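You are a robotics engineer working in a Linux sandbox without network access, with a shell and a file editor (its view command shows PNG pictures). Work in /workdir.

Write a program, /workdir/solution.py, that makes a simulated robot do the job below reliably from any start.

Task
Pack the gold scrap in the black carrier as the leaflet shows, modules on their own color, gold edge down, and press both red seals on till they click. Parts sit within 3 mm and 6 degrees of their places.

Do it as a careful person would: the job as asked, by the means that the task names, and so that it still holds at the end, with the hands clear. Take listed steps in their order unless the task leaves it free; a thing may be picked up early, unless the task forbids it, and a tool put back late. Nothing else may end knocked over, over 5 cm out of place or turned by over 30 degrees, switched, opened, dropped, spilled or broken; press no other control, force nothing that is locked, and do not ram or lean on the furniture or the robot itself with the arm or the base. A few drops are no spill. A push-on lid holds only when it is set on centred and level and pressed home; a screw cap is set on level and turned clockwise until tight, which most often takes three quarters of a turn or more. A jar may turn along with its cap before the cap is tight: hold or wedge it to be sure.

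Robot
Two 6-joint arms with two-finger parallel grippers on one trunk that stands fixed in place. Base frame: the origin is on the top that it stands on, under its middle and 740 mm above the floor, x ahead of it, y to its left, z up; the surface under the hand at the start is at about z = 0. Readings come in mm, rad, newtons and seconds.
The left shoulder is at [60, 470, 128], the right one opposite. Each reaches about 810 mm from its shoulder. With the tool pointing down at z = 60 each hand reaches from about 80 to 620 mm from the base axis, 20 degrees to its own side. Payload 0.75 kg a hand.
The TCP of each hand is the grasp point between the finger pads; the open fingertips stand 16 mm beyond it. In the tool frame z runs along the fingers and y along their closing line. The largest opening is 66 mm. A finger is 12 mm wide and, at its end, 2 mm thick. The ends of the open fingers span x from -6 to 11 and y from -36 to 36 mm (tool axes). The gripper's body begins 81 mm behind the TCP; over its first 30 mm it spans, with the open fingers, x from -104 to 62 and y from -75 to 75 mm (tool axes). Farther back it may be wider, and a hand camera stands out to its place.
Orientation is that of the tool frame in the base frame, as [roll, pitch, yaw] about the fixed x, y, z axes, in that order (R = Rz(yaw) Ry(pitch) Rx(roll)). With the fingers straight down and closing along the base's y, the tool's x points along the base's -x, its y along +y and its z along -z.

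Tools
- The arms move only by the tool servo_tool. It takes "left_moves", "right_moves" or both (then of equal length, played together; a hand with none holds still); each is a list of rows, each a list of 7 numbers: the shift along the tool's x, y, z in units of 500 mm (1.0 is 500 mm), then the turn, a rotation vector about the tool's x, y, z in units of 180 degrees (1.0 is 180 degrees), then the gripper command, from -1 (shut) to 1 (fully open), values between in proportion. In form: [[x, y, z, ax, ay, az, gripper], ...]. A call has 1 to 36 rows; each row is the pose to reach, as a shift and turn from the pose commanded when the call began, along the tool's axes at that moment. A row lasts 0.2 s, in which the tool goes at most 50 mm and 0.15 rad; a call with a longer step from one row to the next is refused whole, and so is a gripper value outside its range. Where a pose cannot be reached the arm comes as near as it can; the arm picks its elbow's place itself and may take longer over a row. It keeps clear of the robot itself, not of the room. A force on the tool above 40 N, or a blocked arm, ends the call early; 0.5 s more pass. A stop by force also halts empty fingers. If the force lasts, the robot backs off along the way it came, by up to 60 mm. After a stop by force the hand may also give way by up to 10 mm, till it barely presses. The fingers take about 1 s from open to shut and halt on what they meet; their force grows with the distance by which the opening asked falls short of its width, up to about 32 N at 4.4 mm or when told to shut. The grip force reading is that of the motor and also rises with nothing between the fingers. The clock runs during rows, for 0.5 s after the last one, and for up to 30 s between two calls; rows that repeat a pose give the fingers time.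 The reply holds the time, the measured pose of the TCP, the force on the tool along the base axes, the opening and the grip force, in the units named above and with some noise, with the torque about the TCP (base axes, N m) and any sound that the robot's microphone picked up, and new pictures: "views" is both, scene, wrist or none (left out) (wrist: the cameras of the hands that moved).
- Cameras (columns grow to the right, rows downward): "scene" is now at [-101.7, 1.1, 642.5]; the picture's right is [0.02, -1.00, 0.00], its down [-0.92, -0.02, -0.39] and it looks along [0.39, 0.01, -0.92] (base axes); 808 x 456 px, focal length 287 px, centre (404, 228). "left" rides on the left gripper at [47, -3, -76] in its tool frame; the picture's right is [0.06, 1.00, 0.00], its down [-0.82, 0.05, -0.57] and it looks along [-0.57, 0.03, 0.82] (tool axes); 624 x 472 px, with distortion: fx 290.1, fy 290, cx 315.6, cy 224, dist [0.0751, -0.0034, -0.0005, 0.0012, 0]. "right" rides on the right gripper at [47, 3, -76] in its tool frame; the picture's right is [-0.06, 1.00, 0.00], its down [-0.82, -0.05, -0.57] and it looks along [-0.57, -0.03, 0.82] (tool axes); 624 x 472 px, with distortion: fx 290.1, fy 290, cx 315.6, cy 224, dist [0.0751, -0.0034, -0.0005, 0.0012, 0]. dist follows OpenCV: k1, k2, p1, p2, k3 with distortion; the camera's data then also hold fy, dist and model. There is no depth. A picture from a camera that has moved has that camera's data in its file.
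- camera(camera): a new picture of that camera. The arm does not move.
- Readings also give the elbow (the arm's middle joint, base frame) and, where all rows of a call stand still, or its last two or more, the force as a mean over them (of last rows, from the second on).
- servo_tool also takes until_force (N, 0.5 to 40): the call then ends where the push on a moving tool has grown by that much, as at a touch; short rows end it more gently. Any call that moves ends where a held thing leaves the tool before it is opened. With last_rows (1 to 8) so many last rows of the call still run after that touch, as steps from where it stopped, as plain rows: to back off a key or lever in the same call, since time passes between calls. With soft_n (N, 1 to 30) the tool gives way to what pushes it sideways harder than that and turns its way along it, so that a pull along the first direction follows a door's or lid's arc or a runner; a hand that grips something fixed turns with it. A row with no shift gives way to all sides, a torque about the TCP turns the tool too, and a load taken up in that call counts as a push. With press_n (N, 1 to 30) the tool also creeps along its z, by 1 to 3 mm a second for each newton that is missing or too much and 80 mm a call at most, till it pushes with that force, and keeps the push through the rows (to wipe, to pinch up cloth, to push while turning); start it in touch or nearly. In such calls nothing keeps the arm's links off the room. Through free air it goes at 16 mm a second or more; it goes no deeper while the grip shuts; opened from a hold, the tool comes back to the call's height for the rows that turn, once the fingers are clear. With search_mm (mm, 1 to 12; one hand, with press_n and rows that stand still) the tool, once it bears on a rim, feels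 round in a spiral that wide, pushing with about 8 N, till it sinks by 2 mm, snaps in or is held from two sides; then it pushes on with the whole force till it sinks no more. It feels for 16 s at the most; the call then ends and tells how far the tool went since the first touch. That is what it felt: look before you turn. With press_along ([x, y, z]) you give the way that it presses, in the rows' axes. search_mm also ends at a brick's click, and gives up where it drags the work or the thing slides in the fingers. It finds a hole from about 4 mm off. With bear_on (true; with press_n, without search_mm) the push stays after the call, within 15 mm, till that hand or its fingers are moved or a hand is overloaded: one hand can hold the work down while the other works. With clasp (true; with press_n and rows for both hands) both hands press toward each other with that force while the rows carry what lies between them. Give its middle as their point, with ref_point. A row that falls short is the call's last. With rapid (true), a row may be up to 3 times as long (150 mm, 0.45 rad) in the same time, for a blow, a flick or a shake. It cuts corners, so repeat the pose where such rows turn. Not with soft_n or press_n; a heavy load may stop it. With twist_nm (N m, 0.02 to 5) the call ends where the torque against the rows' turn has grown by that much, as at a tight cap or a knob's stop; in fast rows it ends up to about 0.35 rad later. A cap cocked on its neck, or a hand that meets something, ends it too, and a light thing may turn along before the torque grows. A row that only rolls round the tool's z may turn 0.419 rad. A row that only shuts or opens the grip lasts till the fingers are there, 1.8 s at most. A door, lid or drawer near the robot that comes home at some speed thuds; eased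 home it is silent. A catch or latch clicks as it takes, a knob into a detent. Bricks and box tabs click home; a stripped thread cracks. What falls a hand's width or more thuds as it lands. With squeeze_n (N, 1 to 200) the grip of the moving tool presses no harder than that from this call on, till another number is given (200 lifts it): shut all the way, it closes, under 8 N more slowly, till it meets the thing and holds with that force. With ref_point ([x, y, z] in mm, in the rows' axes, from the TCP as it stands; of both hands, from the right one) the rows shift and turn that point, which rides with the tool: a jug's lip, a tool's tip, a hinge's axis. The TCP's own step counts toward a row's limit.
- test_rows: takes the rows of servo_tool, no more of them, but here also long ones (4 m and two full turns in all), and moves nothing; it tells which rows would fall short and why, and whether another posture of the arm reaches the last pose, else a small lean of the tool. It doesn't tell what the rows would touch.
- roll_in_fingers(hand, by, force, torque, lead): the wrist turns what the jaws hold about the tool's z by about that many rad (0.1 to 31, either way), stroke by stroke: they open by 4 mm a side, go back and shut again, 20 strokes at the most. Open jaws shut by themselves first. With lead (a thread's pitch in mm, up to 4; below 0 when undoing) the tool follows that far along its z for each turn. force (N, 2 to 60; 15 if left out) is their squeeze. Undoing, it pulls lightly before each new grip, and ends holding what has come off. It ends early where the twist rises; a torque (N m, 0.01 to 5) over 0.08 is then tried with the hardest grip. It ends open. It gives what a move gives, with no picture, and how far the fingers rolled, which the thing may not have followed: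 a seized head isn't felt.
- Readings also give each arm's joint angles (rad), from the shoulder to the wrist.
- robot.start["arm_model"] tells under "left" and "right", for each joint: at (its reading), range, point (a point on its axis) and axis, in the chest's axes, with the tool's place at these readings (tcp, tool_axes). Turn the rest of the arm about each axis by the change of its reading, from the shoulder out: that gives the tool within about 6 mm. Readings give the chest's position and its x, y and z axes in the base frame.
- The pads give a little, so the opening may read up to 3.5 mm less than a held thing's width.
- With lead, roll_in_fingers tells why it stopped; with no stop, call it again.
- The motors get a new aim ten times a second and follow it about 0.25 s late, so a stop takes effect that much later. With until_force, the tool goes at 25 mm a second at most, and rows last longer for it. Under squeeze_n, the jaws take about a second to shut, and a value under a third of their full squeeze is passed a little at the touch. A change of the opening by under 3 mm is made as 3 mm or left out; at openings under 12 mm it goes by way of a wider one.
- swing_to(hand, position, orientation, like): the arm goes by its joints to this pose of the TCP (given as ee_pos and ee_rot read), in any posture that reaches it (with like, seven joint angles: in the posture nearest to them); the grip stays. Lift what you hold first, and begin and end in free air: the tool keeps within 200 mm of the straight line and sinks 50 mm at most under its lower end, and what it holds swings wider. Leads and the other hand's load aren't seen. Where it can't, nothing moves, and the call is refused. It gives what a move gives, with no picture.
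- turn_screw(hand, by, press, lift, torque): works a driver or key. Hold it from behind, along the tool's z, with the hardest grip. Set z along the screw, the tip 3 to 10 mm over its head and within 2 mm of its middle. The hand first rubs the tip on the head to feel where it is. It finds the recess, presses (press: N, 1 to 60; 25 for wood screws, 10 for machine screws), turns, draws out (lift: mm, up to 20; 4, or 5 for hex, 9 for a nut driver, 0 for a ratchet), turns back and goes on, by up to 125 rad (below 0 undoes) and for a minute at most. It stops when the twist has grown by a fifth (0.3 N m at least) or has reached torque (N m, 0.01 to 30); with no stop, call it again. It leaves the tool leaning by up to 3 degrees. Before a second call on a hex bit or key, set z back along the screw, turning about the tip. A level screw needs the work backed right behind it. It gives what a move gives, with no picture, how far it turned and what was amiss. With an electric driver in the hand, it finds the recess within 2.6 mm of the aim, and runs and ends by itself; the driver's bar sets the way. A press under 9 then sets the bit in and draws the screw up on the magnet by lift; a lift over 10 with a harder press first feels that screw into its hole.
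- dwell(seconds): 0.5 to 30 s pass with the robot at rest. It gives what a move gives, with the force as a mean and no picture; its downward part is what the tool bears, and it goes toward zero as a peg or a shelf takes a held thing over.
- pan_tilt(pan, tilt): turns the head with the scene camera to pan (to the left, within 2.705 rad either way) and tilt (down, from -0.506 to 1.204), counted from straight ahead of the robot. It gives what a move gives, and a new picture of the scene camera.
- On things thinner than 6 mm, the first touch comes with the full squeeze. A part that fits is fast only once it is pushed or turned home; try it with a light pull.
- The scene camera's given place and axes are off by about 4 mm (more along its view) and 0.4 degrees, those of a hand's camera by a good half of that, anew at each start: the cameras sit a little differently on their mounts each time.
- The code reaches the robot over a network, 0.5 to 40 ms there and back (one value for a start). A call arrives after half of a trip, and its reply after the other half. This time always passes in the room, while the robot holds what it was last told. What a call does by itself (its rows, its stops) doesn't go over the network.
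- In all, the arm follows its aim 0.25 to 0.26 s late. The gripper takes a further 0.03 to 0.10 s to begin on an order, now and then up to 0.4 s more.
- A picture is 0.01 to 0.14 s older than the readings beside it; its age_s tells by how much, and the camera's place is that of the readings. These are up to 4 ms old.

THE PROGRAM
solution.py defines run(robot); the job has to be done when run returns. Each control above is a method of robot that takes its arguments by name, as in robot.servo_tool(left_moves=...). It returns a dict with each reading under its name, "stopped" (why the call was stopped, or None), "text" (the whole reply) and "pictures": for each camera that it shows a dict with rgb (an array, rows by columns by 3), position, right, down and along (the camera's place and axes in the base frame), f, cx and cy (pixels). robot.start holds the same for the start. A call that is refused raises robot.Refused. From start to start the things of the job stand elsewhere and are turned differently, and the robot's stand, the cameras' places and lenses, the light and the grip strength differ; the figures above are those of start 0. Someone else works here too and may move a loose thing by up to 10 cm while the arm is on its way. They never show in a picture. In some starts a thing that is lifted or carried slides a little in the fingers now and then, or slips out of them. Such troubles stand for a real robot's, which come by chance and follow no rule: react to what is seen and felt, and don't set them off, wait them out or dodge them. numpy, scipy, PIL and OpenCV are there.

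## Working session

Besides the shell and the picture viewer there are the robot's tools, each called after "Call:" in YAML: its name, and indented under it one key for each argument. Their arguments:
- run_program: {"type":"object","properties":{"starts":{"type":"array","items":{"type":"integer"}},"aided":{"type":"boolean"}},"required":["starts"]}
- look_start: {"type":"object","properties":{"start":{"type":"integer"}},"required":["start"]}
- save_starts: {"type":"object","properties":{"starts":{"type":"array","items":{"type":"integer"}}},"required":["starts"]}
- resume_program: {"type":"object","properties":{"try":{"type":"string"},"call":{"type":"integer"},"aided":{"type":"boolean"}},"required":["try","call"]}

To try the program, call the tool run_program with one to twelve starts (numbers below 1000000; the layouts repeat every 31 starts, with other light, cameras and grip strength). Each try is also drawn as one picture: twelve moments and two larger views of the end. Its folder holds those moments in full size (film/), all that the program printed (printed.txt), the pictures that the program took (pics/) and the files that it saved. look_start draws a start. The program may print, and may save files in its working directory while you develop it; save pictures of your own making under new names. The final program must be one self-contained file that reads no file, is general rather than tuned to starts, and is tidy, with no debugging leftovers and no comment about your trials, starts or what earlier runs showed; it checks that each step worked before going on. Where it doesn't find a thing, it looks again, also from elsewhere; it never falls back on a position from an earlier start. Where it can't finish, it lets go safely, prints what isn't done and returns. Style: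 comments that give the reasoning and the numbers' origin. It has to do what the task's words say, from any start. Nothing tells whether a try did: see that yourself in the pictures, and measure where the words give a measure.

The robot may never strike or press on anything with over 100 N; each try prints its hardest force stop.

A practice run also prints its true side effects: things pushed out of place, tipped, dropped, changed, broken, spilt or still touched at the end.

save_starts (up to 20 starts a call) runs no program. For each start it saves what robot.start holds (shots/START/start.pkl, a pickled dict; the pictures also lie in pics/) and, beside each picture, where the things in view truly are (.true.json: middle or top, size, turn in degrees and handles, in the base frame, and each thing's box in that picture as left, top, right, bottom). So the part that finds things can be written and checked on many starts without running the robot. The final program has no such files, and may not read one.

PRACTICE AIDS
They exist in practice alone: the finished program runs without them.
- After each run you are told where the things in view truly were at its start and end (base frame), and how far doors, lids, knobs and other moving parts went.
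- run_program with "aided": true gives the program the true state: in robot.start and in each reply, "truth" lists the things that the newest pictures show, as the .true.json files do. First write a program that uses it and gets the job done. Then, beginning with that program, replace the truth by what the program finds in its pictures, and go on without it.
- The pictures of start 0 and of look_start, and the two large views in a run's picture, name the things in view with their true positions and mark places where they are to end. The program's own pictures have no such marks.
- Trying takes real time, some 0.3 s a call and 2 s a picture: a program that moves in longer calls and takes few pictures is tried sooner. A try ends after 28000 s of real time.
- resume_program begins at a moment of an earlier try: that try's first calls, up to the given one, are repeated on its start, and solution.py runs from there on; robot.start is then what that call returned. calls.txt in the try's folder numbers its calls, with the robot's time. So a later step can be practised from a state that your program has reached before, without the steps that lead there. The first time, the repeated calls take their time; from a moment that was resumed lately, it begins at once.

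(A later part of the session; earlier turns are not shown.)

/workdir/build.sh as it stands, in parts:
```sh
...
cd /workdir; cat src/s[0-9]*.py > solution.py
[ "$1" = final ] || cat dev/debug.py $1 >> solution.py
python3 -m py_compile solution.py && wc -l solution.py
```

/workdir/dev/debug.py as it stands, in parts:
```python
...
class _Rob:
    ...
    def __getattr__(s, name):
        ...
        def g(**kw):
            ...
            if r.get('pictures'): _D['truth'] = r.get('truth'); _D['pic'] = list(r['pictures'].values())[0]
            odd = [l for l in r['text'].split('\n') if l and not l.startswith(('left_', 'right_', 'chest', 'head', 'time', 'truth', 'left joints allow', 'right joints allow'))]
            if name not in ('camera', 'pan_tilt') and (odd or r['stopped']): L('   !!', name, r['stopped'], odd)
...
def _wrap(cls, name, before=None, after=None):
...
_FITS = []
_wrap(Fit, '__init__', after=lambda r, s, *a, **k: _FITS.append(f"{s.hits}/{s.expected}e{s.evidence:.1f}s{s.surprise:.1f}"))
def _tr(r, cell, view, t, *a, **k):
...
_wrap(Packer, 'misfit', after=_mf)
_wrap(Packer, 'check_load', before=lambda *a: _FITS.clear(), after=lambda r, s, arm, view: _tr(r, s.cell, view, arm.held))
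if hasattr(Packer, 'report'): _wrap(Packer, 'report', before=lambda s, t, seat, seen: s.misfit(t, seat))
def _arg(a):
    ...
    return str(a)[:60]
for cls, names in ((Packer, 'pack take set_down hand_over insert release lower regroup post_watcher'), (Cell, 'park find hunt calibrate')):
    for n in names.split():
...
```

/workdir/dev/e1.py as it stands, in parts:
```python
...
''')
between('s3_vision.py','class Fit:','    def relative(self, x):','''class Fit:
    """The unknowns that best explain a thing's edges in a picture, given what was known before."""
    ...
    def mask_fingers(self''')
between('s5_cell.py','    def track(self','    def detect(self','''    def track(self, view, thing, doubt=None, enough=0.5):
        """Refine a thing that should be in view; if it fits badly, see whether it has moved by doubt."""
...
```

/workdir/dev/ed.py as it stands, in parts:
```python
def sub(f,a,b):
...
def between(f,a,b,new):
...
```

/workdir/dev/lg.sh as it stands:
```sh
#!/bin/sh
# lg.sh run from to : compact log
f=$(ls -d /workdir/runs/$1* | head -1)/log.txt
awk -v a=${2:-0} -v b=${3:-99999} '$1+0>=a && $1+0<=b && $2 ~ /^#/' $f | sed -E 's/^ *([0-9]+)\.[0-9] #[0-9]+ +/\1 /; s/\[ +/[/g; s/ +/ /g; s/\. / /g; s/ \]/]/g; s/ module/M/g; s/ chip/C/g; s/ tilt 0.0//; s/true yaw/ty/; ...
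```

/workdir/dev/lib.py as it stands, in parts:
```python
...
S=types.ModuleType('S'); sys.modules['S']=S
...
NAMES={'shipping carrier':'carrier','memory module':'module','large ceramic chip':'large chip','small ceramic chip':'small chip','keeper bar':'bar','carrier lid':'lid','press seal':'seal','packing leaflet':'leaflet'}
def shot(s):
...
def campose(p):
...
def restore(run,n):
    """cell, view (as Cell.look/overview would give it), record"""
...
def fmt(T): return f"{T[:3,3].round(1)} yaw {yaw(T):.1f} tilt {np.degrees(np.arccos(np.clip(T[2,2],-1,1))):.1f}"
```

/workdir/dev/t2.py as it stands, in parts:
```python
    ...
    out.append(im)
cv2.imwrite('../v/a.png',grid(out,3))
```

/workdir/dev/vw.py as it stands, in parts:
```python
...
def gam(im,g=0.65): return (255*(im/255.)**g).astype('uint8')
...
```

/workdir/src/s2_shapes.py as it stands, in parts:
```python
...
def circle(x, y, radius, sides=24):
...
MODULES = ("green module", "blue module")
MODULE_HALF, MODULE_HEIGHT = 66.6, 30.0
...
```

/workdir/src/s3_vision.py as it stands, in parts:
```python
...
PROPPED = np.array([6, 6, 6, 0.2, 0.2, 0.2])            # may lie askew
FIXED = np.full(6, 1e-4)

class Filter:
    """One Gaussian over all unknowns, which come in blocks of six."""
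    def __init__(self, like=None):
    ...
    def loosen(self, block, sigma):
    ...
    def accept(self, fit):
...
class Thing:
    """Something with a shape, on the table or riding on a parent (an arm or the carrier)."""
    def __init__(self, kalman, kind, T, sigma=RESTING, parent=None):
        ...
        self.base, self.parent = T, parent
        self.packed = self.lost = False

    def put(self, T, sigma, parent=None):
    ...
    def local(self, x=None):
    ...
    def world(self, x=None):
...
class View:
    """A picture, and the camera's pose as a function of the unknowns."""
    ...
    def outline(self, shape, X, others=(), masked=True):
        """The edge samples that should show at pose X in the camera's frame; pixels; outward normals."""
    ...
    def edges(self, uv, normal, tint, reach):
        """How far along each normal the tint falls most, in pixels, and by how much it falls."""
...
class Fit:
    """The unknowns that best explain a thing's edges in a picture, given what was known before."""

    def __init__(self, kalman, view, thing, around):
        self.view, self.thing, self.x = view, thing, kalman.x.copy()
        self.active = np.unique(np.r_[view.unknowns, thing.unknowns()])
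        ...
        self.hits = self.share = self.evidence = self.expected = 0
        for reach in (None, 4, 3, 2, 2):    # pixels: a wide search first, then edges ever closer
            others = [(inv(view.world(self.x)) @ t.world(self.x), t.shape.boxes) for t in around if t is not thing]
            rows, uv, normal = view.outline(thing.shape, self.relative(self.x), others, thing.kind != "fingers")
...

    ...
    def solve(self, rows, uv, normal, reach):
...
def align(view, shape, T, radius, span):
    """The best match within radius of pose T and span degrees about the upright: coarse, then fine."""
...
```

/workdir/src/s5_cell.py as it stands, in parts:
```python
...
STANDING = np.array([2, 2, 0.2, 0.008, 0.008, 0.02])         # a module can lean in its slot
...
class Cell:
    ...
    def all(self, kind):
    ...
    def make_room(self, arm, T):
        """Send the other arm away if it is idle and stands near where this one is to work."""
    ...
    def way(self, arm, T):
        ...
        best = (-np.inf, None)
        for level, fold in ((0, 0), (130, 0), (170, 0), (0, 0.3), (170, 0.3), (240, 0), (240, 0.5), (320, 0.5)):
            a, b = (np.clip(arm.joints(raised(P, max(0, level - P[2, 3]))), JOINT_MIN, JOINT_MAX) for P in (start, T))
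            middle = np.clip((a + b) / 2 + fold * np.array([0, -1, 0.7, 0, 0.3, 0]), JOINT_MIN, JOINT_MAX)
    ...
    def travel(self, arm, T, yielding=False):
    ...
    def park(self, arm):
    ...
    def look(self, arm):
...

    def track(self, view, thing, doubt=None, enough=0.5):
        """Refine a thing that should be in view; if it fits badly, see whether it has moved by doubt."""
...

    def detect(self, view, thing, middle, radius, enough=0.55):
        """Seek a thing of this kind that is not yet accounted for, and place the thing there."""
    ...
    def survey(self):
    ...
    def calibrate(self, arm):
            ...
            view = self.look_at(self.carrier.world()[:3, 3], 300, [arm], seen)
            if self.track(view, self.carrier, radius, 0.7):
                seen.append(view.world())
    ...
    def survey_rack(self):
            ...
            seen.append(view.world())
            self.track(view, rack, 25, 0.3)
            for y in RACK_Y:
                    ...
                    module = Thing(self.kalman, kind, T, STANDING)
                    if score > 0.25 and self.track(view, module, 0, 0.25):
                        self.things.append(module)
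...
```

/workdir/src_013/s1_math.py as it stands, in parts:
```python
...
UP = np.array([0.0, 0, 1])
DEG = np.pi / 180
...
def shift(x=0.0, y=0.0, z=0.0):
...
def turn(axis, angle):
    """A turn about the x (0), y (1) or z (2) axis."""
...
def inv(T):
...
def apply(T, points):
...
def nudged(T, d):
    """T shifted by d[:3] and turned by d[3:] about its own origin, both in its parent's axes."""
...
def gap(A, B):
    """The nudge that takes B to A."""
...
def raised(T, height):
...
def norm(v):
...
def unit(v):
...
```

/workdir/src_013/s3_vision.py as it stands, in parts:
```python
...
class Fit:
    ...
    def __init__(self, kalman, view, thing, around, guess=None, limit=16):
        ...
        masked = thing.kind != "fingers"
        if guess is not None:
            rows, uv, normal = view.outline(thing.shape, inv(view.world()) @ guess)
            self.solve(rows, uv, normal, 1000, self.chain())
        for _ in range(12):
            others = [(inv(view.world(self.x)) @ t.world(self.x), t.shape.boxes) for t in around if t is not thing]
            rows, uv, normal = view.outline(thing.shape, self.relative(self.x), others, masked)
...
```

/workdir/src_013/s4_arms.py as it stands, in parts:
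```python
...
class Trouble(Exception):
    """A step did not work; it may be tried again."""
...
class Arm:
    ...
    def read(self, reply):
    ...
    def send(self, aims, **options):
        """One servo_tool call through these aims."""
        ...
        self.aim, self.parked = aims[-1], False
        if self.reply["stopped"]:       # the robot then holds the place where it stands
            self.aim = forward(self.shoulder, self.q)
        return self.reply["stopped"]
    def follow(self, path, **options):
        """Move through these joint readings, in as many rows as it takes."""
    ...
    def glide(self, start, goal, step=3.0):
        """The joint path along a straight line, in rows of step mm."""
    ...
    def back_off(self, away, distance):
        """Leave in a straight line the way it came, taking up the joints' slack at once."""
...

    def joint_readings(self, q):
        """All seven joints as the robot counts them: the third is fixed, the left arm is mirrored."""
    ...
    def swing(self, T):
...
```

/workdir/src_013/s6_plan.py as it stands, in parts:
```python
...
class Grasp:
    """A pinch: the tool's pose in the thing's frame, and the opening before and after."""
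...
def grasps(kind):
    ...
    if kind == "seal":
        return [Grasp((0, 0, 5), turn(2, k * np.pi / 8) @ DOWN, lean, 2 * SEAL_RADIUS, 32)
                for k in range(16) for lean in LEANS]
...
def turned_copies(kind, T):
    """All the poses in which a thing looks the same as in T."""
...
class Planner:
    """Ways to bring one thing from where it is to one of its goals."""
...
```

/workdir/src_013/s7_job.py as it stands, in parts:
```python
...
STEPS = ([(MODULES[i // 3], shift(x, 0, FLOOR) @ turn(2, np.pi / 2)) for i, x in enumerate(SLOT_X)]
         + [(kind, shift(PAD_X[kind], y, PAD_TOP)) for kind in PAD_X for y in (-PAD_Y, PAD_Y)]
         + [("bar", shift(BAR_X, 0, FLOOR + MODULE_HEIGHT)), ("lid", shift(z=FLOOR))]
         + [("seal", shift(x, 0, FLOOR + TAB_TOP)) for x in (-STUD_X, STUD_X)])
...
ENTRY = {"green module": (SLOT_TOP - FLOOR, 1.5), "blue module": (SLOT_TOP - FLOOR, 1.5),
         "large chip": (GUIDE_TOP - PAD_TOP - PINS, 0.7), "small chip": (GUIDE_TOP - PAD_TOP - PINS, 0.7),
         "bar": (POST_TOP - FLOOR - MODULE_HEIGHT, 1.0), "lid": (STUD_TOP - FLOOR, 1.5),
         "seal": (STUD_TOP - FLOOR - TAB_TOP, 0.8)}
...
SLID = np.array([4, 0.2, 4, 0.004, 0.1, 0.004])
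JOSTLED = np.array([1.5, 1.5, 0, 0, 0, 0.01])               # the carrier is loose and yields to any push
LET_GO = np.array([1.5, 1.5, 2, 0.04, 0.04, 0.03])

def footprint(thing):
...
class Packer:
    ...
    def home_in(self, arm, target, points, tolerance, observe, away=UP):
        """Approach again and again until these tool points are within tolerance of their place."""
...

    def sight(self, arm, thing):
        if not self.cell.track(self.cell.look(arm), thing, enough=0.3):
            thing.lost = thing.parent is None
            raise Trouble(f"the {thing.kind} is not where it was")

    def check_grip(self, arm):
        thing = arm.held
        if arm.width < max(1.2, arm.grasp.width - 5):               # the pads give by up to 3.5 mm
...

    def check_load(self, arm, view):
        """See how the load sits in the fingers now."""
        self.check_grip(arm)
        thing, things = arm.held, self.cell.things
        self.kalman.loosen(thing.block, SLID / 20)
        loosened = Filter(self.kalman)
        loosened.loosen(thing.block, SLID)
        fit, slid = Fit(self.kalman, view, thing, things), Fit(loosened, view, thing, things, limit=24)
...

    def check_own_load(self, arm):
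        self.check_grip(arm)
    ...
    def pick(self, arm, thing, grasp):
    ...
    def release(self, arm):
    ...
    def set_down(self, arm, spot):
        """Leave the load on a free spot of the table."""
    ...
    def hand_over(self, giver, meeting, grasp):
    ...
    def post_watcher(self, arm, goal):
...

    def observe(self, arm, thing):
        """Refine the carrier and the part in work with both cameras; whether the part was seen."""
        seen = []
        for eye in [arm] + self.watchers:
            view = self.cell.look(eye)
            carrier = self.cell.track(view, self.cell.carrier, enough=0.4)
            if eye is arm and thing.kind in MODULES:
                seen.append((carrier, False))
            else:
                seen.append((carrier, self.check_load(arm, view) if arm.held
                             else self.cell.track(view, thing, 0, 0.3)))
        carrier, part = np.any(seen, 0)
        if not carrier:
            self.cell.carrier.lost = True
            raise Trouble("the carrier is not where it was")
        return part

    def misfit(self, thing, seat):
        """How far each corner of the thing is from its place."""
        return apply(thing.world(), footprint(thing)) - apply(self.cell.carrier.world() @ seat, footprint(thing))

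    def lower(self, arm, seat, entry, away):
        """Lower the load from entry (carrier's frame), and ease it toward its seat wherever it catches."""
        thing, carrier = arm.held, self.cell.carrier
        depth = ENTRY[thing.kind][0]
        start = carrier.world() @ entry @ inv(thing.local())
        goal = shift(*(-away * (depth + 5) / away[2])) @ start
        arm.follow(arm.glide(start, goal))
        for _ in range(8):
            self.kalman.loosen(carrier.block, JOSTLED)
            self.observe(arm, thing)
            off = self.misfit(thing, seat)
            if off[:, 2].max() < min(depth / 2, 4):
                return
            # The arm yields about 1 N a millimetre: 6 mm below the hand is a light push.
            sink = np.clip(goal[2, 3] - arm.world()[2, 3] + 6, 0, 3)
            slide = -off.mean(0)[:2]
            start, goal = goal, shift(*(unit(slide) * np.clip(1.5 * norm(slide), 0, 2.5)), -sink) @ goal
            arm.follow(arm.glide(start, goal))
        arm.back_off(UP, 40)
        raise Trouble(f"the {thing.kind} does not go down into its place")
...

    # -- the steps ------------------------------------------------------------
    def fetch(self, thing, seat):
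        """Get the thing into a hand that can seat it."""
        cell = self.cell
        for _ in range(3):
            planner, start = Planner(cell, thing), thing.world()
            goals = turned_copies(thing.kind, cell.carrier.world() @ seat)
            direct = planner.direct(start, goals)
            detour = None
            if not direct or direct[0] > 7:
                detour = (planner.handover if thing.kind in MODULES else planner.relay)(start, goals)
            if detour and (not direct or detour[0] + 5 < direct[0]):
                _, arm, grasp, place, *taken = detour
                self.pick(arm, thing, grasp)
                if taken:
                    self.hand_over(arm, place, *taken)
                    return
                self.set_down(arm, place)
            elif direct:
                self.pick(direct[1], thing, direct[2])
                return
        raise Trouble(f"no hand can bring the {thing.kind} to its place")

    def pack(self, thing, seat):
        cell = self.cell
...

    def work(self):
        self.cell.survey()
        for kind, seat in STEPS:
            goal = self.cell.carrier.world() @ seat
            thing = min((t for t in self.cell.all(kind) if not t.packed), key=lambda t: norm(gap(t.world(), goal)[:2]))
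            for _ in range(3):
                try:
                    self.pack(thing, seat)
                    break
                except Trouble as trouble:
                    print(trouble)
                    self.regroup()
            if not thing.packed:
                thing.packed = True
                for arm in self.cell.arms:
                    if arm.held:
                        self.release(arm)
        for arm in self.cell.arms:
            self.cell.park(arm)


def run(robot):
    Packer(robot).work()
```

```bash
cd /workdir/dev && cat > e2.py <<'E'
from ed import *
sub('s3_vision.py','''FIXED = np.full(6, 1e-4)''','''PUSHED = np.array([6, 6, 0, 0, 0, 0.08])                # added when a thing may have been moved
FIXED = np.full(6, 1e-4)''')
sub('s3_vision.py','def __init__(self, kalman, view, thing, around):\n        self.view, self.thing, self.x','def __init__(self, kalman, view, thing, around, guess=None):\n        self.view, self.thing, self.x')
sub('s3_vision.py','''        for reach in (None, 4, 3, 2, 2):    # pixels: a wide search first, then edges ever closer
''','''        if guess is not None:
            self.solve(*view.outline(thing.shape, inv(view.world()) @ guess), 1000)
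        # From a guess or from a wide search, edges are sought ever closer (in pixels).
        for reach in (None, 4, 3, 2, 2) if guess is None else (10, 7, 5, 4, 3, 2, 2):
''')
between('s5_cell.py','    def track(self','    def detect(self','''    def track(self, view, thing, doubt=PUSHED, enough=0.5, guess=None):
        """Refine a thing that should be in view; if it fits badly, see whether it has moved by doubt."""
        fit = Fit(self.kalman, view, thing, self.things)
        if fit.share < 0.9:
            loosened = Filter(self.kalman)
            loosened.loosen(thing.block, doubt)
            moved = Fit(loosened, view, thing, self.things, guess)
            if moved.evidence > 1.15 * fit.evidence + 0.2 and moved.share > enough:
                self.kalman.P, fit = loosened.P, moved
        if fit.share > enough:
            self.kalman.accept(fit)
        return fit.share > enough

''')
sub('s5_cell.py','''            if self.track(view, self.carrier, radius, 0.7):''','''            guess = align(view, self.carrier.shape, self.carrier.world(), radius, 10)[1]
            if self.track(view, self.carrier, PUSHED, 0.7, guess):''')
sub('s5_cell.py','self.track(view, rack, 25, 0.3)','self.track(view, rack, PUSHED, 0.3)')
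sub('s5_cell.py','self.track(view, module, 0, 0.25)','self.track(view, module, STANDING, 0.25)')
sub('s5_cell.py','''        for level, fold in ((0, 0), (130, 0), (170, 0), (0, 0.3), (170, 0.3), (240, 0), (240, 0.5), (320, 0.5)):
''','''        # Things may have been moved since they were seen, so a long way is at least as high as any of them.
        low = 0 if norm(gap(T, start)[:3]) < 80 else 125
        for level, fold in ((low, 0), (170, 0), (low, 0.3), (170, 0.3), (240, 0), (240, 0.5), (320, 0.5)):
''')
sub('s6_plan.py','Grasp((0, 0, 5), turn','Grasp((0, 0, 7.5), turn')
sub('s4_arms.py','''        if self.reply["stopped"]:       # the robot then holds the place where it stands
''','''        if self.reply["stopped"] or "press_n" in options:       # the robot then holds the place where it stands
''')
sub('s4_arms.py','''    def joint_readings(self''','''    def press_down(self, force):
        """Press straight down with so many newtons for two seconds; whether something clicked."""
        self.send([self.aim] * 10, press_n=force, press_along=(self.world()[:3, :3].T @ -UP).tolist())
        return any(line.startswith("heard") and ("snap" in line or "click" in line)
                   for line in self.reply["text"].splitlines())

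    def joint_readings(self''')
f='s7_job.py'
sub(f,'''JOSTLED = ''','''ASKEW = np.array([3, 3, 5, 0.08, 0.08, 0.05])               # a part that has missed its seat
JOSTLED = ''')
between(f,'    def sight(self','    def check_grip','''    def sight(self, arm, thing):
        doubt = SLID if isinstance(thing.parent, Arm) else STANDING if thing.kind in MODULES else PUSHED
        if not self.cell.track(self.cell.look(arm), thing, doubt, 0.3 if thing.kind in MODULES else 0.5):
            thing.lost = not isinstance(thing.parent, Arm)
            raise Trouble(f"the {thing.kind} is not where it was")

''')
between(f,'    def check_load(self','    def check_own_load','''    def check_load(self, arm, view):
        """See how the load sits in the fingers now."""
        self.check_grip(arm)
        self.kalman.loosen(arm.held.block, SLID / 20)
        return self.cell.track(view, arm.held, SLID, 0.35)

''')
between(f,'    def observe(self','    # -- the steps','''    def observe(self, arm, thing):
        """Refine the carrier and the part in work with both cameras; whether the part was seen."""
        carrier = part = False
        for eye in [arm] + self.watchers:
            view = self.cell.look(eye)
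            carrier |= self.cell.track(view, self.cell.carrier, PUSHED, 0.4)
            if eye is not arm or thing.kind not in MODULES:
                part |= self.check_load(arm, view) if arm.held else self.cell.track(view, thing, ASKEW, 0.35)
        if not carrier:
            self.cell.carrier.lost = True
            raise Trouble("the carrier is not where it was")
        return part

    def misfit(self, thing, seat):
        """How far each corner of the thing is from its place."""
        return apply(thing.world(), footprint(thing)) - apply(self.cell.carrier.world() @ seat, footprint(thing))

    def way_in(self, arm, seat):
        """The load's poses, in the carrier's frame, from just above its seat to a light push on it."""
        depth = ENTRY[arm.held.kind][0]
        if arm.held.kind not in MODULES:
            return [raised(seat, depth + 4), raised(seat, -1)]
        # The slot's end walls have no lead-in and leave about 1 mm of play.  So the module dips by
        # 4 degrees, its lower corner goes in 3 mm short of the wall, and a slant brings that corner
        # against the wall before the other one, 9 mm higher, goes in.
        end = np.sign(arm.grasp.T[0, 3])
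        dipped = shift(end * MODULE_HALF) @ turn(1, end * 4 * DEG) @ shift(-end * MODULE_HALF)
        return [seat @ shift(end * (0.45 * sunk - 2.2), 0, depth - sunk) @ dipped for sunk in (-4, 10)] + [raised(seat, -4)]

    def lower(self, arm, seat, tools):
        """Follow these tool poses down, and ease the load toward its seat wherever it catches."""
        thing, goal = arm.held, tools[-1]
        arm.follow([q for a, b in zip(tools, tools[1:]) for q in arm.glide(a, b)])
        # A module whose ends are both between the walls drops the rest of the way when let go.
        nearly, tries = (11, 2) if thing.kind in MODULES else (min(ENTRY[thing.kind][0] / 2, 4), 8)
        for _ in range(tries):
            self.kalman.loosen(self.cell.carrier.block, JOSTLED)
            self.observe(arm, thing)
            off = self.misfit(thing, seat)
            if off[:, 2].max() < nearly:
                return
            # The arm yields about 1 N a millimetre: 6 mm below the hand is a light push.
            sink = np.clip(goal[2, 3] - arm.world()[2, 3] + 6, 0, 3)
            slide = -off.mean(0)[:2]
            start, goal = goal, shift(*(unit(slide) * np.clip(3 * norm(slide), 0, 2.5)), -sink) @ goal
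            arm.follow(arm.glide(start, goal))
        arm.follow([arm.q])
        arm.back_off(UP, 40)
        raise Trouble(f"the {thing.kind} does not go down into its place")

    def insert(self, arm, seat):
        thing, carrier, way = arm.held, self.cell.carrier, self.way_in(arm, seat)

        def tool(T):
            return carrier.world() @ T @ inv(thing.local())

        self.cell.make_room(arm, tool(seat))
        self.cell.travel(arm, raised(tool(way[0]), 42))
        self.post_watcher(arm, carrier.world() @ seat)
        self.observe(arm, thing)
        away = carrier.world()[:3, :3] @ unit(gap(way[0], way[1])[:3])
        self.home_in(arm, lambda: tool(way[0]), apply(thing.local(), footprint(thing)), ENTRY[thing.kind][1],
                     lambda: self.observe(arm, thing), away)
        if thing.kind == "seal":
            arm.follow(arm.glide(tool(way[0]), raised(tool(way[0]), -8)))
            thing.clicked = arm.press_down(SEAL_FORCE)
        else:
            self.lower(arm, seat, [tool(T) for T in way])
        self.release(arm)
        if thing.kind == "seal":
            arm.swing(arm.aim)          # pressing has shifted the robot's aim by an unknown amount
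        self.kalman.loosen(carrier.block, JOSTLED)
        thing.put(seat, LET_GO, carrier)
        self.verify(arm, thing, seat)

    def verify(self, arm, thing, seat):
        """The task allows 3 mm; a part that is in its seat lies within 1.5 mm."""
        if not self.observe(arm, thing):
            thing.lost = True
            raise Trouble(f"the {thing.kind} is not to be seen in its place")
        off = self.misfit(thing, seat)
        if off[:, 2].max() > min(0.75 * ENTRY[thing.kind][0], 3.5) or norm(off.mean(0)[:2]) > 3:
            raise Trouble(f"the {thing.kind} sits askew")
        if thing.kind == "seal" and not thing.clicked:
            print("no click")
        thing.put(seat, LET_GO / 2, self.cell.carrier)

''')
between(f,'    def fetch(self','    def pack(self','''    def fetch(self, thing, seat):
        """Get the thing into a hand that can seat it."""
        cell = self.cell
        planner, start = Planner(cell, thing), thing.world()
        goals = turned_copies(thing.kind, cell.carrier.world() @ seat)
        direct = planner.direct(start, goals)
        detour = None
        if not direct or direct[0] > 7:
            detour = (planner.handover if thing.kind in MODULES else planner.relay)(start, goals)
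        if detour and (not direct or detour[0] + 5 < direct[0]):
            _, arm, grasp, place, *taken = detour
            self.pick(arm, thing, grasp)
            if taken:
                self.hand_over(arm, place, *taken)
            else:
                self.set_down(arm, place)
                self.fetch(thing, seat)
        elif direct:
            self.pick(direct[1], thing, direct[2])
        else:
            raise Trouble(f"no hand can bring the {thing.kind} to its place")

''')
between(f,'    def work(self','def run(robot)','''    def work(self):
        self.cell.survey()
        for kind, seat in STEPS:
            goal = self.cell.carrier.world() @ seat
            thing = min((t for t in self.cell.all(kind) if not t.packed), key=lambda t: norm(gap(t.world(), goal)[:2]))
            for _ in range(5):
                try:
                    self.pack(thing, seat)
                    break
                except Trouble as trouble:
                    print(trouble)
                    self.regroup()
            if not thing.packed:
                print("gave up on", kind)
                break
        for arm in self.cell.arms:
            self.cell.park(arm)


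''')
sub(f,'''LET_GO = np''','''SEAL_FORCE = 26                                             # seals take up to 25 N
LET_GO = np''')
sub('s3_vision.py','self.packed = self.lost = False','self.packed = self.lost = self.clicked = False')
s=open('debug.py').read()
s=s.replace("'left joints allow', 'right joints allow'))]","'left joints allow', 'right joints allow', 'stops so far', 'stopped in'))]")
s=s.replace("_wrap(Packer, 'check_load', before=lambda *a: _FITS.clear(), after=lambda r, s, arm, view: _tr(r, s.cell, view, arm.held))\n","")
s=s.replace("""lambda r, s, *a, **k: _FITS.append(f"{s.hits}/{s.expected}e{s.evidence:.1f}s{s.surprise:.1f}")""","""lambda r, s, *a, **k: _FITS.append(f"{s.hits}/{s.expected}e{s.evidence:.1f}s{getattr(s, 'surprise', 0):.1f}")""")
s=s.replace("'pack take set_down hand_over insert release lower regroup post_watcher'","'pack take set_down hand_over insert release verify regroup'")
open('debug.py','w').write(s)
E
python3 e2.py; cat t1.py; cd ..; ./build.sh
```

```text
from lib import *
import sys
for s in sys.argv[1:]:
    if '_' in s: L=load(s); p=L['s']['pic']; truth=shot(int(s.split('start')[1])%31)[1]
    else: d,truth=shot(int(s)); p=d['pictures']['scene']
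    K=S.Filter(); blk=K.add([3,3,5,.006,.006,.006]); C=campose(p)
    view=S.View(p,lambda x=None:C@S.nudged(S.EYE,(K.x if x is None else x)[blk]),blk)
    found=[]; line=s
    for kind,z,n in (('carrier',0,1),('leaflet',0,1),('rack',0,1),('lid',0,1),('bar',0,1),('seal',0,2),('large chip',16,2),('small chip',16,2)):
        sh=S.SHAPES[kind]; t0=time.time()
        ss=S.seeds(view,sh,z+sh.anchor[2],np.array([320,0,0.]),720,found)[:n+3]
        out=[]
        for seed in ss:
            if 'small' in kind and any(S.norm(seed[:2]-t.world()[:2,3])<20 for t in found): continue
            sc,T=S.align(view,sh,S.shift(*(seed-sh.anchor)),max(8,0.55*sh.blob),sh.period/2)
            th=S.Thing(K,kind,T); f=S.Fit(K,view,th,found); W=th.world(f.x)
            tr=[o['centre'] for o in truth if NAMES.get(o['name'],'?') in kind]
            if kind=='rack': tr=[np.mean([o['centre'] for o in truth if 'module' in o['name']],0)]
            e=min([np.hypot(*(S.apply(W,[96.5*(kind=='leaflet'),0,0])[:2]-o[:2])) for o in tr]+[999])
            out.append((sc,f.share,e,th,W))
        out.sort(key=lambda o:-o[0])
        line+=f' |{kind[:5]} '+' '.join(f'{100*a:.0f}/{100*b:.0f}e{e:.0f}' for a,b,e,_,_ in out[:n+1])
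        for o in out[:n]:
            o[3].base=o[4]
            if o[0]>0.4: found.append(o[3])
    print(line)
    cv2.imwrite(f'../v/s{s}.png',overlay(view,found,2))
1709 solution.py
```

```bash
cd /workdir/dev && cat > t1b.py <<'E'
"""Cell.detect on the start pictures (arms not parked, so some things are hidden)"""
from lib import *
class Fake: pass
for s in map(int,sys.argv[1:]):
    d,truth=shot(s); r=Fake(); r.start=d; c=S.Cell(r); p=d['pictures']['scene']; C=campose(p)
    v=S.View(p,lambda x=None:C@S.nudged(S.EYE,(c.kalman.x if x is None else x)[c.head_error]),c.head_error); line=f'{s}'; t0=time.time()
    for kind in ("carrier", "leaflet", "rack", "lid", "bar", "seal", "seal","large chip","large chip"):
        th=S.Thing(c.kalman,kind,S.EYE)
        if not c.detect(v,th,S.TABLE_MIDDLE,720,.45): line+=f' {kind}:-'; continue
        tr=[o['centre'] for o in truth if NAMES.get(o['name'],'?') in kind]
        if kind=='rack': tr=[np.mean([o['centre'] for o in truth if 'module' in o['name']],0)]
        e=min([np.hypot(*(S.apply(th.world(),[96.5*(kind=='leaflet'),0,0])[:2]-o[:2])) for o in tr]+[999])
        if e>7: line+=f' {kind}:e{e:.0f}'
    print(line,f'{time.time()-t0:.0f}s',end='; ',flush=True)
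E
(python3 t1b.py $(seq 0 2 30) > /tmp/a.txt &  python3 t1b.py $(seq 1 2 30) > /tmp/b.txt; wait; cat /tmp/a.txt /tmp/b.txt)
```

```text
0 carrier:e9 leaflet:e12 rack:e11 lid:e9 bar:e9 seal:e9 seal:e9 large chip:e11 large chip:e9 9s; 2 leaflet:- 9s; 4 5s; 6 leaflet:e9 seal:- 7s; 8 leaflet:e7 rack:e10 lid:e8 bar:e9 seal:e10 seal:e12 large chip:e11 large chip:e12 7s; 10 leaflet:e9 lid:e8 6s; 12 8s; 14 6s; 16 leaflet:e8 7s; 18 leaflet:- 6s; 20 5s; 22 rack:e7 seal:e7 seal:e7 large chip:e8 large chip:e7 6s; 24 5s; 26 large chip:e7 6s; 28 6s; 30 leaflet:e999 5s; 1 5s; 3 leaflet:e196 seal:- 6s; 5 5s; 7 rack:e8 seal:e8 seal:e8 large chip:e10 large chip:e11 6s; 9 6s; 11 leaflet:e999 5s; 13 leaflet:e999 5s; 15 leaflet:e9 large chip:e7 6s; 17 leaflet:e10 6s; 19 5s; 21 lid:e7 seal:e8 large chip:e7 large chip:e7 8s; 23 leaflet:e999 5s; 25 leaflet:e999 5s; 27 leaflet:e281 seal:- 5s; 29 5s; 
```

Call:
run_program:
  starts: [0,13,4,1]
  aided: true

```text
start 0: the program ran to its end; ended at 1063 s after 741 calls; force stops 0; side effects: none; picture: runs/014_start0/film.png
truly, at the start (base frame, mm): shipping carrier middle [310.0, -80.0, 26.0], turned -90.0 degrees; memory module middle [285.0, -331.0, 23.0], turned -90.0 degrees; memory module middle [285.0, -409.0, 23.0], turned -90.0 degrees; memory module middle [285.0, -357.0, 23.0], turned -90.0 degrees; memory module middle [285.0, -435.0, 23.0], turned -90.0 degrees; memory module middle [285.0, -305.0, 23.0], turned -90.0 degrees; memory module middle [285.0, -383.0, 23.0], turned -90.0 degrees; large ceramic chip middle [434.0, -272.0, 20.0], turned -92.0 degrees; large ceramic chip middle [430.0, -415.0, 20.0], turned -90.0 degrees; small ceramic chip middle [429.0, -336.0, 20.0], turned -79.0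 degrees; small ceramic chip middle [432.0, -473.0, 20.0], turned -91.0 degrees; keeper bar middle [470.0, -26.0, 8.0], turned -88.0 degrees; carrier lid middle [213.0, 278.0, 37.0], turned -171.0 degrees; press seal middle [181.0, 93.0, 9.0], turned -101.0 degrees; press seal middle [198.0, -75.0, 9.0], turned 100.0 degrees; packing leaflet middle [603.0, -30.0, 133.0], turned -92.0 degrees
truly, at the end (base frame, mm): shipping carrier middle [302.0, -93.0, 26.0], turned -91.0 degrees; memory module middle [303.0, 7.0, 23.0], turned -91.0 degrees; memory module middle [303.0, -33.0, 23.0], turned -91.0 degrees; memory module middle [303.0, -13.0, 23.0], turned 89.0 degrees; memory module middle [303.0, -92.0, 23.0], turned 89.0 degrees; memory module middle [303.0, -53.0, 23.0], turned -91.0 degrees; memory module middle [303.0, -73.0, 23.0], turned -91.0 degrees; large ceramic chip middle [340.0, -141.0, 18.0], turned 179.0 degrees; large ceramic chip middle [264.0, -139.0, 18.0], turned -91.0 degrees; small ceramic chip middle [262.0, -192.0, 18.0], turned -91.0 degrees; small ceramic chip middle [339.0, -193.0, 18.0], turned 0.0 degrees; keeper bar middle [303.0, -42.0, 46.0], turned -91.0 degrees; carrier lid middle [302.0, -93.0, 45.0], turned -91.0 degrees; press seal middle [305.0, 59.0, 22.0], turned 158.0 degrees; press seal middle [300.0, -245.0, 22.0], turned -160.0 degrees
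the green module sits askew
the green module does not go down into its place
the green module does not go down into its place
the large chip does not go down into its place
the large chip is not where it was
the right hand does not settle where it should
the right hand does not settle where it should

start 13: the program ran to its end; ended at 1047 s after 723 calls; force stops 0; side effects: gl lid is still touched; picture: runs/014_start13/film.png
truly, at the start (base frame, mm): shipping carrier middle [211.0, -60.0, 26.0], turned -89.0 degrees; memory module middle [285.0, -331.0, 23.0], turned -90.0 degrees; memory module middle [285.0, -409.0, 23.0], turned -90.0 degrees; memory module middle [285.0, -357.0, 23.0], turned -90.0 degrees; memory module middle [285.0, -435.0, 23.0], turned -90.0 degrees; memory module middle [285.0, -305.0, 23.0], turned -90.0 degrees; memory module middle [285.0, -383.0, 23.0], turned -90.0 degrees; large ceramic chip middle [430.0, -270.0, 20.0], turned -90.0 degrees; large ceramic chip middle [431.0, -413.0, 20.0], turned -95.0 degrees; small ceramic chip middle [426.0, -347.0, 20.0], turned -94.0 degrees; small ceramic chip middle [430.0, -482.0, 20.0], turned -89.0 degrees; keeper bar middle [394.0, -127.0, 8.0], turned 52.0 degrees; carrier lid middle [312.0, 280.0, 37.0], turned 1.0 degrees; press seal middle [331.0, 3.0, 9.0], turned -110.0 degrees; press seal middle [579.0, -326.0, 9.0], turned -114.0 degrees
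truly, at the end (base frame, mm): shipping carrier middle [210.0, -63.0, 26.0], turned -89.0 degrees; memory module middle [207.0, 37.0, 23.0], turned -89.0 degrees; memory module middle [208.0, -2.0, 23.0], turned -89.0 degrees; memory module middle [209.0, 18.0, 23.0], turned -89.0 degrees; memory module middle [210.0, -63.0, 23.0], turned 91.0 degrees; memory module middle [209.0, -22.0, 23.0], turned 91.0 degrees; memory module middle [209.0, -42.0, 23.0], turned 91.0 degrees; large ceramic chip middle [173.0, -111.0, 18.0], turned 1.0 degrees; large ceramic chip middle [249.0, -110.0, 18.0], turned -179.0 degrees; small ceramic chip middle [173.0, -163.0, 18.0], turned -179.0 degrees; small ceramic chip middle [249.0, -162.0, 18.0], turned 1.0 degrees; keeper bar middle [209.0, -13.0, 46.0], turned 91.0 degrees; carrier lid middle [232.0, 530.0, 216.0], turned 17.0 degrees; press seal middle [331.0, 3.0, 9.0], turned -110.0 degrees; press seal middle [579.0, -326.0, 9.0], turned -114.0 degrees
the green module sits askew
the green module sits askew
the green module does not go down into its place
the large chip does not go down into its place
the carrier is not where it was
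the carrier is nowhere to be seen
the carrier is nowhere to be seen
the carrier is nowhere to be seen
the carrier is nowhere to be seen
gave up on lid

start 4: the program ran to its end; ended at 389 s after 260 calls; force stops 0; side effects: none; picture: runs/014_start4/film.png
truly, at the start (base frame, mm): shipping carrier middle [204.0, 29.0, 26.0], turned -89.0 degrees; memory module middle [185.0, -231.0, 23.0], turned -90.0 degrees; memory module middle [185.0, -309.0, 23.0], turned -90.0 degrees; memory module middle [185.0, -257.0, 23.0], turned -90.0 degrees; memory module middle [185.0, -335.0, 23.0], turned -90.0 degrees; memory module middle [185.0, -205.0, 23.0], turned -90.0 degrees; memory module middle [185.0, -283.0, 23.0], turned -90.0 degrees; large ceramic chip middle [330.0, -170.0, 20.0], turned -90.0 degrees; large ceramic chip middle [330.0, -315.0, 20.0], turned -90.0 degrees; small ceramic chip middle [335.0, -245.0, 20.0], turned -107.0 degrees; small ceramic chip middle [331.0, -378.0, 20.0], turned -78.0 degrees; keeper bar middle [357.0, 54.0, 8.0], turned -75.0 degrees; carrier lid middle [381.0, 409.0, 37.0], turned 90.0 degrees; press seal middle [53.0, -140.0, 9.0], turned 151.0 degrees; press seal middle [275.0, -316.0, 9.0], turned 166.0 degrees; packing leaflet middle [502.0, -41.0, 133.0], turned -88.0 degrees
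truly, at the end (base frame, mm): shipping carrier middle [203.0, 30.0, 26.0], turned -89.0 degrees; memory module middle [201.0, 130.0, 23.0], turned -89.0 degrees; memory module middle [185.0, -309.0, 23.0], turned -90.0 degrees; memory module middle [202.0, 110.0, 23.0], turned -89.0 degrees; memory module middle [185.0, -335.0, 23.0], turned -90.0 degrees; memory module middle [185.0, -205.0, 23.0], turned -90.0 degrees; memory module middle [185.0, -283.0, 23.0], turned -90.0 degrees; large ceramic chip middle [330.0, -170.0, 20.0], turned -90.0 degrees; large ceramic chip middle [330.0, -315.0, 20.0], turned -90.0 degrees; small ceramic chip middle [335.0, -245.0, 20.0], turned -107.0 degrees; small ceramic chip middle [331.0, -378.0, 20.0], turned -78.0 degrees; keeper bar middle [357.0, 54.0, 8.0], turned -75.0 degrees; carrier lid middle [381.0, 409.0, 37.0], turned 90.0 degrees; press seal middle [53.0, -140.0, 9.0], turned 151.0 degrees; press seal middle [275.0, -316.0, 9.0], turned 166.0 degrees; dead circuit board middle [550.0, -540.0, 8.0], turned -85.0 degrees
the green module sits askew
the green module sits askew
the green module sits askew
the green module sits askew
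the green module sits askew
the green module sits askew
gave up on green module

start 1: the program ran to its end; ended at 204 s after 128 calls; force stops 0; side effects: none; picture: runs/014_start1/film.png
truly, at the start (base frame, mm): shipping carrier middle [165.0, 169.0, 26.0], turned 171.0 degrees; memory module middle [235.0, -81.0, 23.0], turned -90.0 degrees; memory module middle [235.0, -159.0, 23.0], turned -90.0 degrees; memory module middle [235.0, -107.0, 23.0], turned -90.0 degrees; memory module middle [235.0, -185.0, 23.0], turned -90.0 degrees; memory module middle [235.0, -55.0, 23.0], turned -90.0 degrees; memory module middle [235.0, -133.0, 23.0], turned -90.0 degrees; large ceramic chip middle [382.0, -27.0, 20.0], turned -90.0 degrees; large ceramic chip middle [380.0, -165.0, 20.0], turned -90.0 degrees; small ceramic chip middle [378.0, -100.0, 20.0], turned -86.0 degrees; small ceramic chip middle [384.0, -228.0, 20.0], turned -82.0 degrees; keeper bar middle [383.0, 200.0, 8.0], turned -90.0 degrees; carrier lid middle [384.0, 552.0, 37.0], turned -26.0 degrees; press seal middle [275.0, 8.0, 9.0], turned -83.0 degrees; press seal middle [379.0, 84.0, 9.0], turned 77.0 degrees; packing leaflet middle [569.0, 170.0, 133.0], turned -90.0 degrees
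truly, at the end (base frame, mm): shipping carrier middle [165.0, 167.0, 26.0], turned 171.0 degrees; memory module middle [264.0, 150.0, 23.0], turned -9.0 degrees; memory module middle [224.0, 157.0, 23.0], turned -9.0 degrees; memory module middle [244.0, 153.0, 23.0], turned -10.0 degrees; memory module middle [235.0, -185.0, 23.0], turned -90.0 degrees; memory module middle [235.0, -55.0, 23.0], turned -90.0 degrees; memory module middle [235.0, -133.0, 23.0], turned -90.0 degrees; large ceramic chip middle [382.0, -27.0, 20.0], turned -90.0 degrees; large ceramic chip middle [380.0, -165.0, 20.0], turned -90.0 degrees; small ceramic chip middle [378.0, -100.0, 20.0], turned -86.0 degrees; small ceramic chip middle [384.0, -228.0, 20.0], turned -82.0 degrees; keeper bar middle [383.0, 200.0, 8.0], turned -90.0 degrees; carrier lid middle [384.0, 552.0, 37.0], turned -26.0 degrees; press seal middle [275.0, 8.0, 9.0], turned -83.0 degrees; press seal middle [379.0, 84.0, 9.0], turned 77.0 degrees
the left arm has no free way
the left arm has no free way
the left arm has no free way
the left arm has no free way
the left arm has no free way
gave up on blue module
```

```bash
cd /workdir/dev && grep END ../runs/014*/log.txt | cut -c1-70; for r in 014_start4 014_start13 014_start0; do echo == $r; W=200 ./lg.sh $r | grep -B4 "askew" | grep -v "carrier0\|^--\|TROUBLE" | head -12; done
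```

```text
../runs/014_start0/log.txt:1063.0 #741 END real 1037 cpu 117 [('left',
../runs/014_start1/log.txt: 204.1 #128 END real 186 cpu 28 [('left', a
../runs/014_start13/log.txt:1046.8 #723 END real 1130 cpu 142 [('left'
../runs/014_start4/log.txt: 388.6 #260 END real 360 cpu 43 [('left', a
== 014_start4
123 look 20 right
123 ok greenM2 98/107e6.4s2.4 98/107e6.4s1.2 [202 130.8 10.1] yaw 0.7 tilt 0.3 ERR [-0.9 2.8 2.1] ty -90.0 tilt 0
123 misfit [-0.7 -3 2.2] z [1.8 1.8 2.5 2.5] 
243 look 43 right
243 ok greenM1 69/107e3.3s1.7 64/114e4.3s2.0 [202.9 112 17.7] yaw 0.9 tilt 0.6 ERR [0 3.1 9.7] ty -89.0 tilt 0
243 misfit [-0.5 -2.5 9.8] z [9.5 9.5 10.1 10.1] 
276 look 56 right
276 ok greenM1 64/110e4.6s3.7 64/110e4.6s1.5 [204.2 110.8 15.2] yaw 0.8 tilt 1.3 ERR [2.4 1.1 7.2] ty -89.0 tilt 0
276 misfit [0.4 0 7.3] z [6.6 6.6 7.9 7.9] 
305 look 67 right
305 ok greenM1 63/110e4.4s3.4 63/110e4.4s1.4 [203.2 112.3 14.6] yaw 0.6 tilt 1.3 ERR [1.3 2.6 6.6] ty -89.0 tilt 0
305 misfit [0.1 0 6.7] z [6.5 6.4 6.9 6.9] 
== 014_start13
108 look 27 left
108 ok greenM2 85/102e3.7s3.9 88/102e3.8s2.0 [211.3 37 9.7] yaw -1.0 tilt 1.6 ERR [3.5 -2.6 1.7] ty -89.0 tilt 0
108 misfit [-1.5 5.1 1.6] z [0.8 0.7 2.5 2.5] 
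157 look 40 right
157 ok greenM2 101/107e6.4s2.4 [213 35.7 10.2] yaw 1.3 tilt 0.6 ERR [5.1 -3.1 2.2] ty -89.0 tilt 0
157 misfit [-0.5 -3.1 2.1] z [1.9 1.9 2.3 2.3] 
== 014_start0
91 look 21 left
91 ok greenM2 89/102e4.6s3.8 90/102e4.7s2.0 [320.2 16 10] yaw -0.8 tilt 1.7 ERR [11.3 -3.6 2] ty -90.0 tilt 0
91 misfit [-1.4 5 1.9] z [1.3 1.2 2.5 2.5] 
```

```bash
cd /workdir/dev && W=200 ./lg.sh 014_start13 83 109 | tail -22;  python3 ov.py 014_start4 014_start4:19 014_start4:20 014_start4:42 014_start4:43 c=2 k=0.9
```

```text
98 ok greenM2 49/108e2.2s0.4 61/108e2.5s0.8 [216.1 34.6 35.9] yaw 0.6 tilt 4.2 nudge [-4.32 -0.11 -2.32 -0.36 -0.31 -0.1] ERR [4 -5.4 0.9] ty -89.0 tilt 4
102 look 24 right
102 ok carrier0 112/116e17.3s0.8 [213.4 -65.3 0] yaw -89.2 ERR [2.4 -5.3 0] ty -89.0 tilt 0
102 look 25 left
102 ok carrier0 282/413e16.7s5.1 297/413e17.3s1.2 [213.8 -67.8 -0] yaw -89.3 tilt 0.1 ERR [2.8 -7.9 -0] ty -89.0 tilt 0
102 ok greenM2 47/99e2.1s3.7 53/99e2.3s0.5 [212.5 32.7 8.2] yaw 0.6 tilt 0.5 nudge [-4.2 -0.08 -1.63 -0.34 -0.16 -0.15] ERR [4.4 -7.4 0.2] ty -89.0 tilt 0
102 misfit [0 0.1 0.1] z [0.3 0.3 -0.1 -0.1] F [-0.1, -2.7, 7.1] w 2.9 aim-q [0.1 0.3 -5]
102 release right
105 grip r 16 -> 15.8 F 0.1
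108 grip r 66 -> 66.0 F 0.1
108 verify right greenM2 [-100 0 8.] yaw 90.0
108 look 26 right
108 ok carrier0 324/339e24.9s1.9 [212.8 -65.2 0] yaw -89.2 tilt 0.1 ERR [1.8 -5.2 0] ty -89.0 tilt 0
108 look 27 left
108 ok carrier0 277/416e16.4s5.1 281/417e16.5s1.3 [213.9 -68.3 0] yaw -89.4 tilt 0.1 ERR [2.9 -8.3 0] ty -89.0 tilt 0
108 ok greenM2 85/102e3.7s3.9 88/102e3.8s2.0 [211.3 37 9.7] yaw -1.0 tilt 1.6 ERR [3.5 -2.6 1.7] ty -89.0 tilt 0
108 misfit [-1.5 5.1 1.6] z [0.8 0.7 2.5 2.5] 
108 TROUBLE the greenM sits askew
108 regroup
108 PACK greenM2 [-100 0 8.] yaw 90.0
108 take left greenM2 G([-32 0 19.] z [0 0 -1.] x [-1 0 -0.])
108 park right
```

View /workdir/v/a.png

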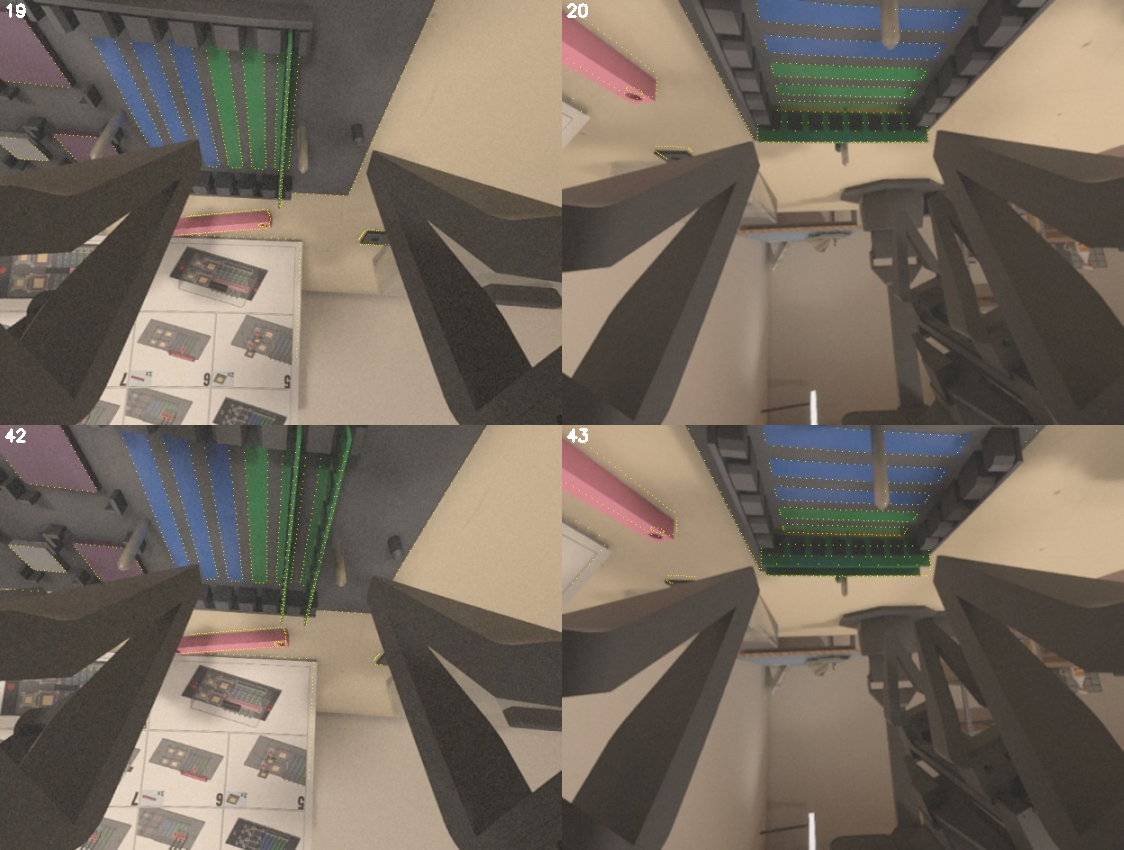

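```bash
cd /workdir/dev && W=120 ./lg.sh 014_start13 55 103 | grep -A1 "look" | grep -v "^--" | paste - - | sed -E 's/[0-9]+ ok //' | cut -c1-150; cat > t10.py <<'E'
"""residuals of a thing's edges in a view"""
from lib import *
c,v,d=restore(sys.argv[1],int(sys.argv[2])); t=c.all(sys.argv[3].replace('_',' '))[int(sys.argv[4]) if len(sys.argv)>4 else 0]
c.kalman.loosen(t.block,S.PUSHED); f=S.Fit(c.kalman,v,t,c.things); print(f.hits,f.expected,fmt(t.world(f.x))); c.kalman.accept(f)
rows,uv,n=v.outline(t.shape,S.inv(v.world())@t.world(),[(S.inv(v.world())@o.world(),o.shape.boxes) for o in c.things if o is not t])
off,fall=v.edges(uv,n,rows[:,15:18],4); lo=np.maximum(uv.min(0).astype(int)-15,0); hi=uv.max(0).astype(int)+15; k=min(1200/(hi-lo)[0],800/(hi-lo)[1],5)
im=cv2.resize(gam(np.ascontiguousarray(v.rgb[lo[1]:hi[1],lo[0]:hi[0],::-1]),.6),None,fx=k,fy=k,interpolation=cv2.INTER_CUBIC)
for u,m,o,fl in zip(uv,n,off,fall):
    p=lambda q:tuple(int(round(x)) for x in (q-lo+.5)*k-.5)
    if fl>.06: cv2.line(im,p(u),p(u+3*o*m),(0,255,255) if abs(o)<.9 else (0,0,255))
    else: cv2.circle(im,p(u),1,(255,0,255),-1)
cv2.imwrite('../v/a.png',im)
E
python3 t10.py 014_start13 25 carrier
```

```text
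67 look 10 right	carrier0 264/268e22.7s1.8 [210.8 -60.3 -0] yaw -89.1 ERR [-0.2 -0.3 -0] ty -89.0 tilt 0
67 look 11 left	carrier0 486/495e30.9s1.3 [211.2 -60.2 -0] yaw -89.2 ERR [0.2 -0.2 -0] ty -89.0 tilt 0
70 look 12 right	carrier0 184/188e17.9s2.0 [211.2 -60.2 -0] yaw -89.2 ERR [0.2 -0.2 -0] ty -89.0 tilt 0
70 look 13 left	carrier0 237/336e19.1s2.9 297/333e21.6s1.4 [211.2 -60.2 -0] yaw -89.2 ERR [0.2 -0.2 -0] ty -89.0 tilt 0
79 look 14 right	carrier0 176/177e20.3s1.2 [211.1 -60.2 -0] yaw -89.2 ERR [0.1 -0.2 -0] ty -89.0 tilt 0
79 look 15 left	carrier0 75/351e5.4s0.9 274/357e19.7s2.1 [212.8 -64.6 -0] yaw -89.4 ERR [1.8 -4.6 -0] ty -89.0 tilt 0
82 look 16 right	carrier0 163/167e17.7s9.3 [212.4 -63.8 -0] yaw -89.4 ERR [1.4 -3.8 -0] ty -89.0 tilt 0
82 look 17 left	carrier0 235/353e18.3s2.5 253/354e19.0s1.6 [212.4 -64 -0] yaw -89.4 ERR [1.4 -4 -0] ty -89.0 tilt 0
91 look 18 right	carrier0 181/181e20.2s1.0 [212.5 -63.9 0] yaw -89.4 ERR [1.5 -3.9 0] ty -89.0 tilt 0
91 look 19 left	carrier0 77/334e4.9s1.1 255/339e17.3s1.3 [213.7 -66.3 0] yaw -89.3 ERR [2.7 -6.3 0] ty -89.0 tilt 0
95 look 20 right	carrier0 167/169e18.6s7.7 [213.5 -65.5 0] yaw -89.3 ERR [2.5 -5.5 0] ty -89.0 tilt 0
95 look 21 left	carrier0 225/355e14.5s2.3 246/356e16.8s1.1 [213.5 -65.7 0] yaw -89.3 ERR [2.5 -5.7 0] ty -89.0 tilt 0
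98 look 22 right	carrier0 181/181e20.5s1.8 [213.5 -65.7 0] yaw -89.3 ERR [2.5 -5.7 0] ty -89.0 tilt 0
98 look 23 left	carrier0 212/347e14.2s2.2 249/350e16.1s1.0 [213.5 -65.9 0] yaw -89.3 ERR [2.5 -5.9 0] ty -89.0 tilt 0
102 look 24 right	carrier0 112/116e17.3s0.8 [213.4 -65.3 0] yaw -89.2 ERR [2.4 -5.3 0] ty -89.0 tilt 0
102 look 25 left	carrier0 282/413e16.7s5.1 297/413e17.3s1.2 [213.8 -67.8 -0] yaw -89.3 tilt 0.1 ERR [2.8 -7.9 -0] ty -89.0 tilt 0
297 413 [214.  -69.6   0. ] yaw -89.3 tilt 0.0
```

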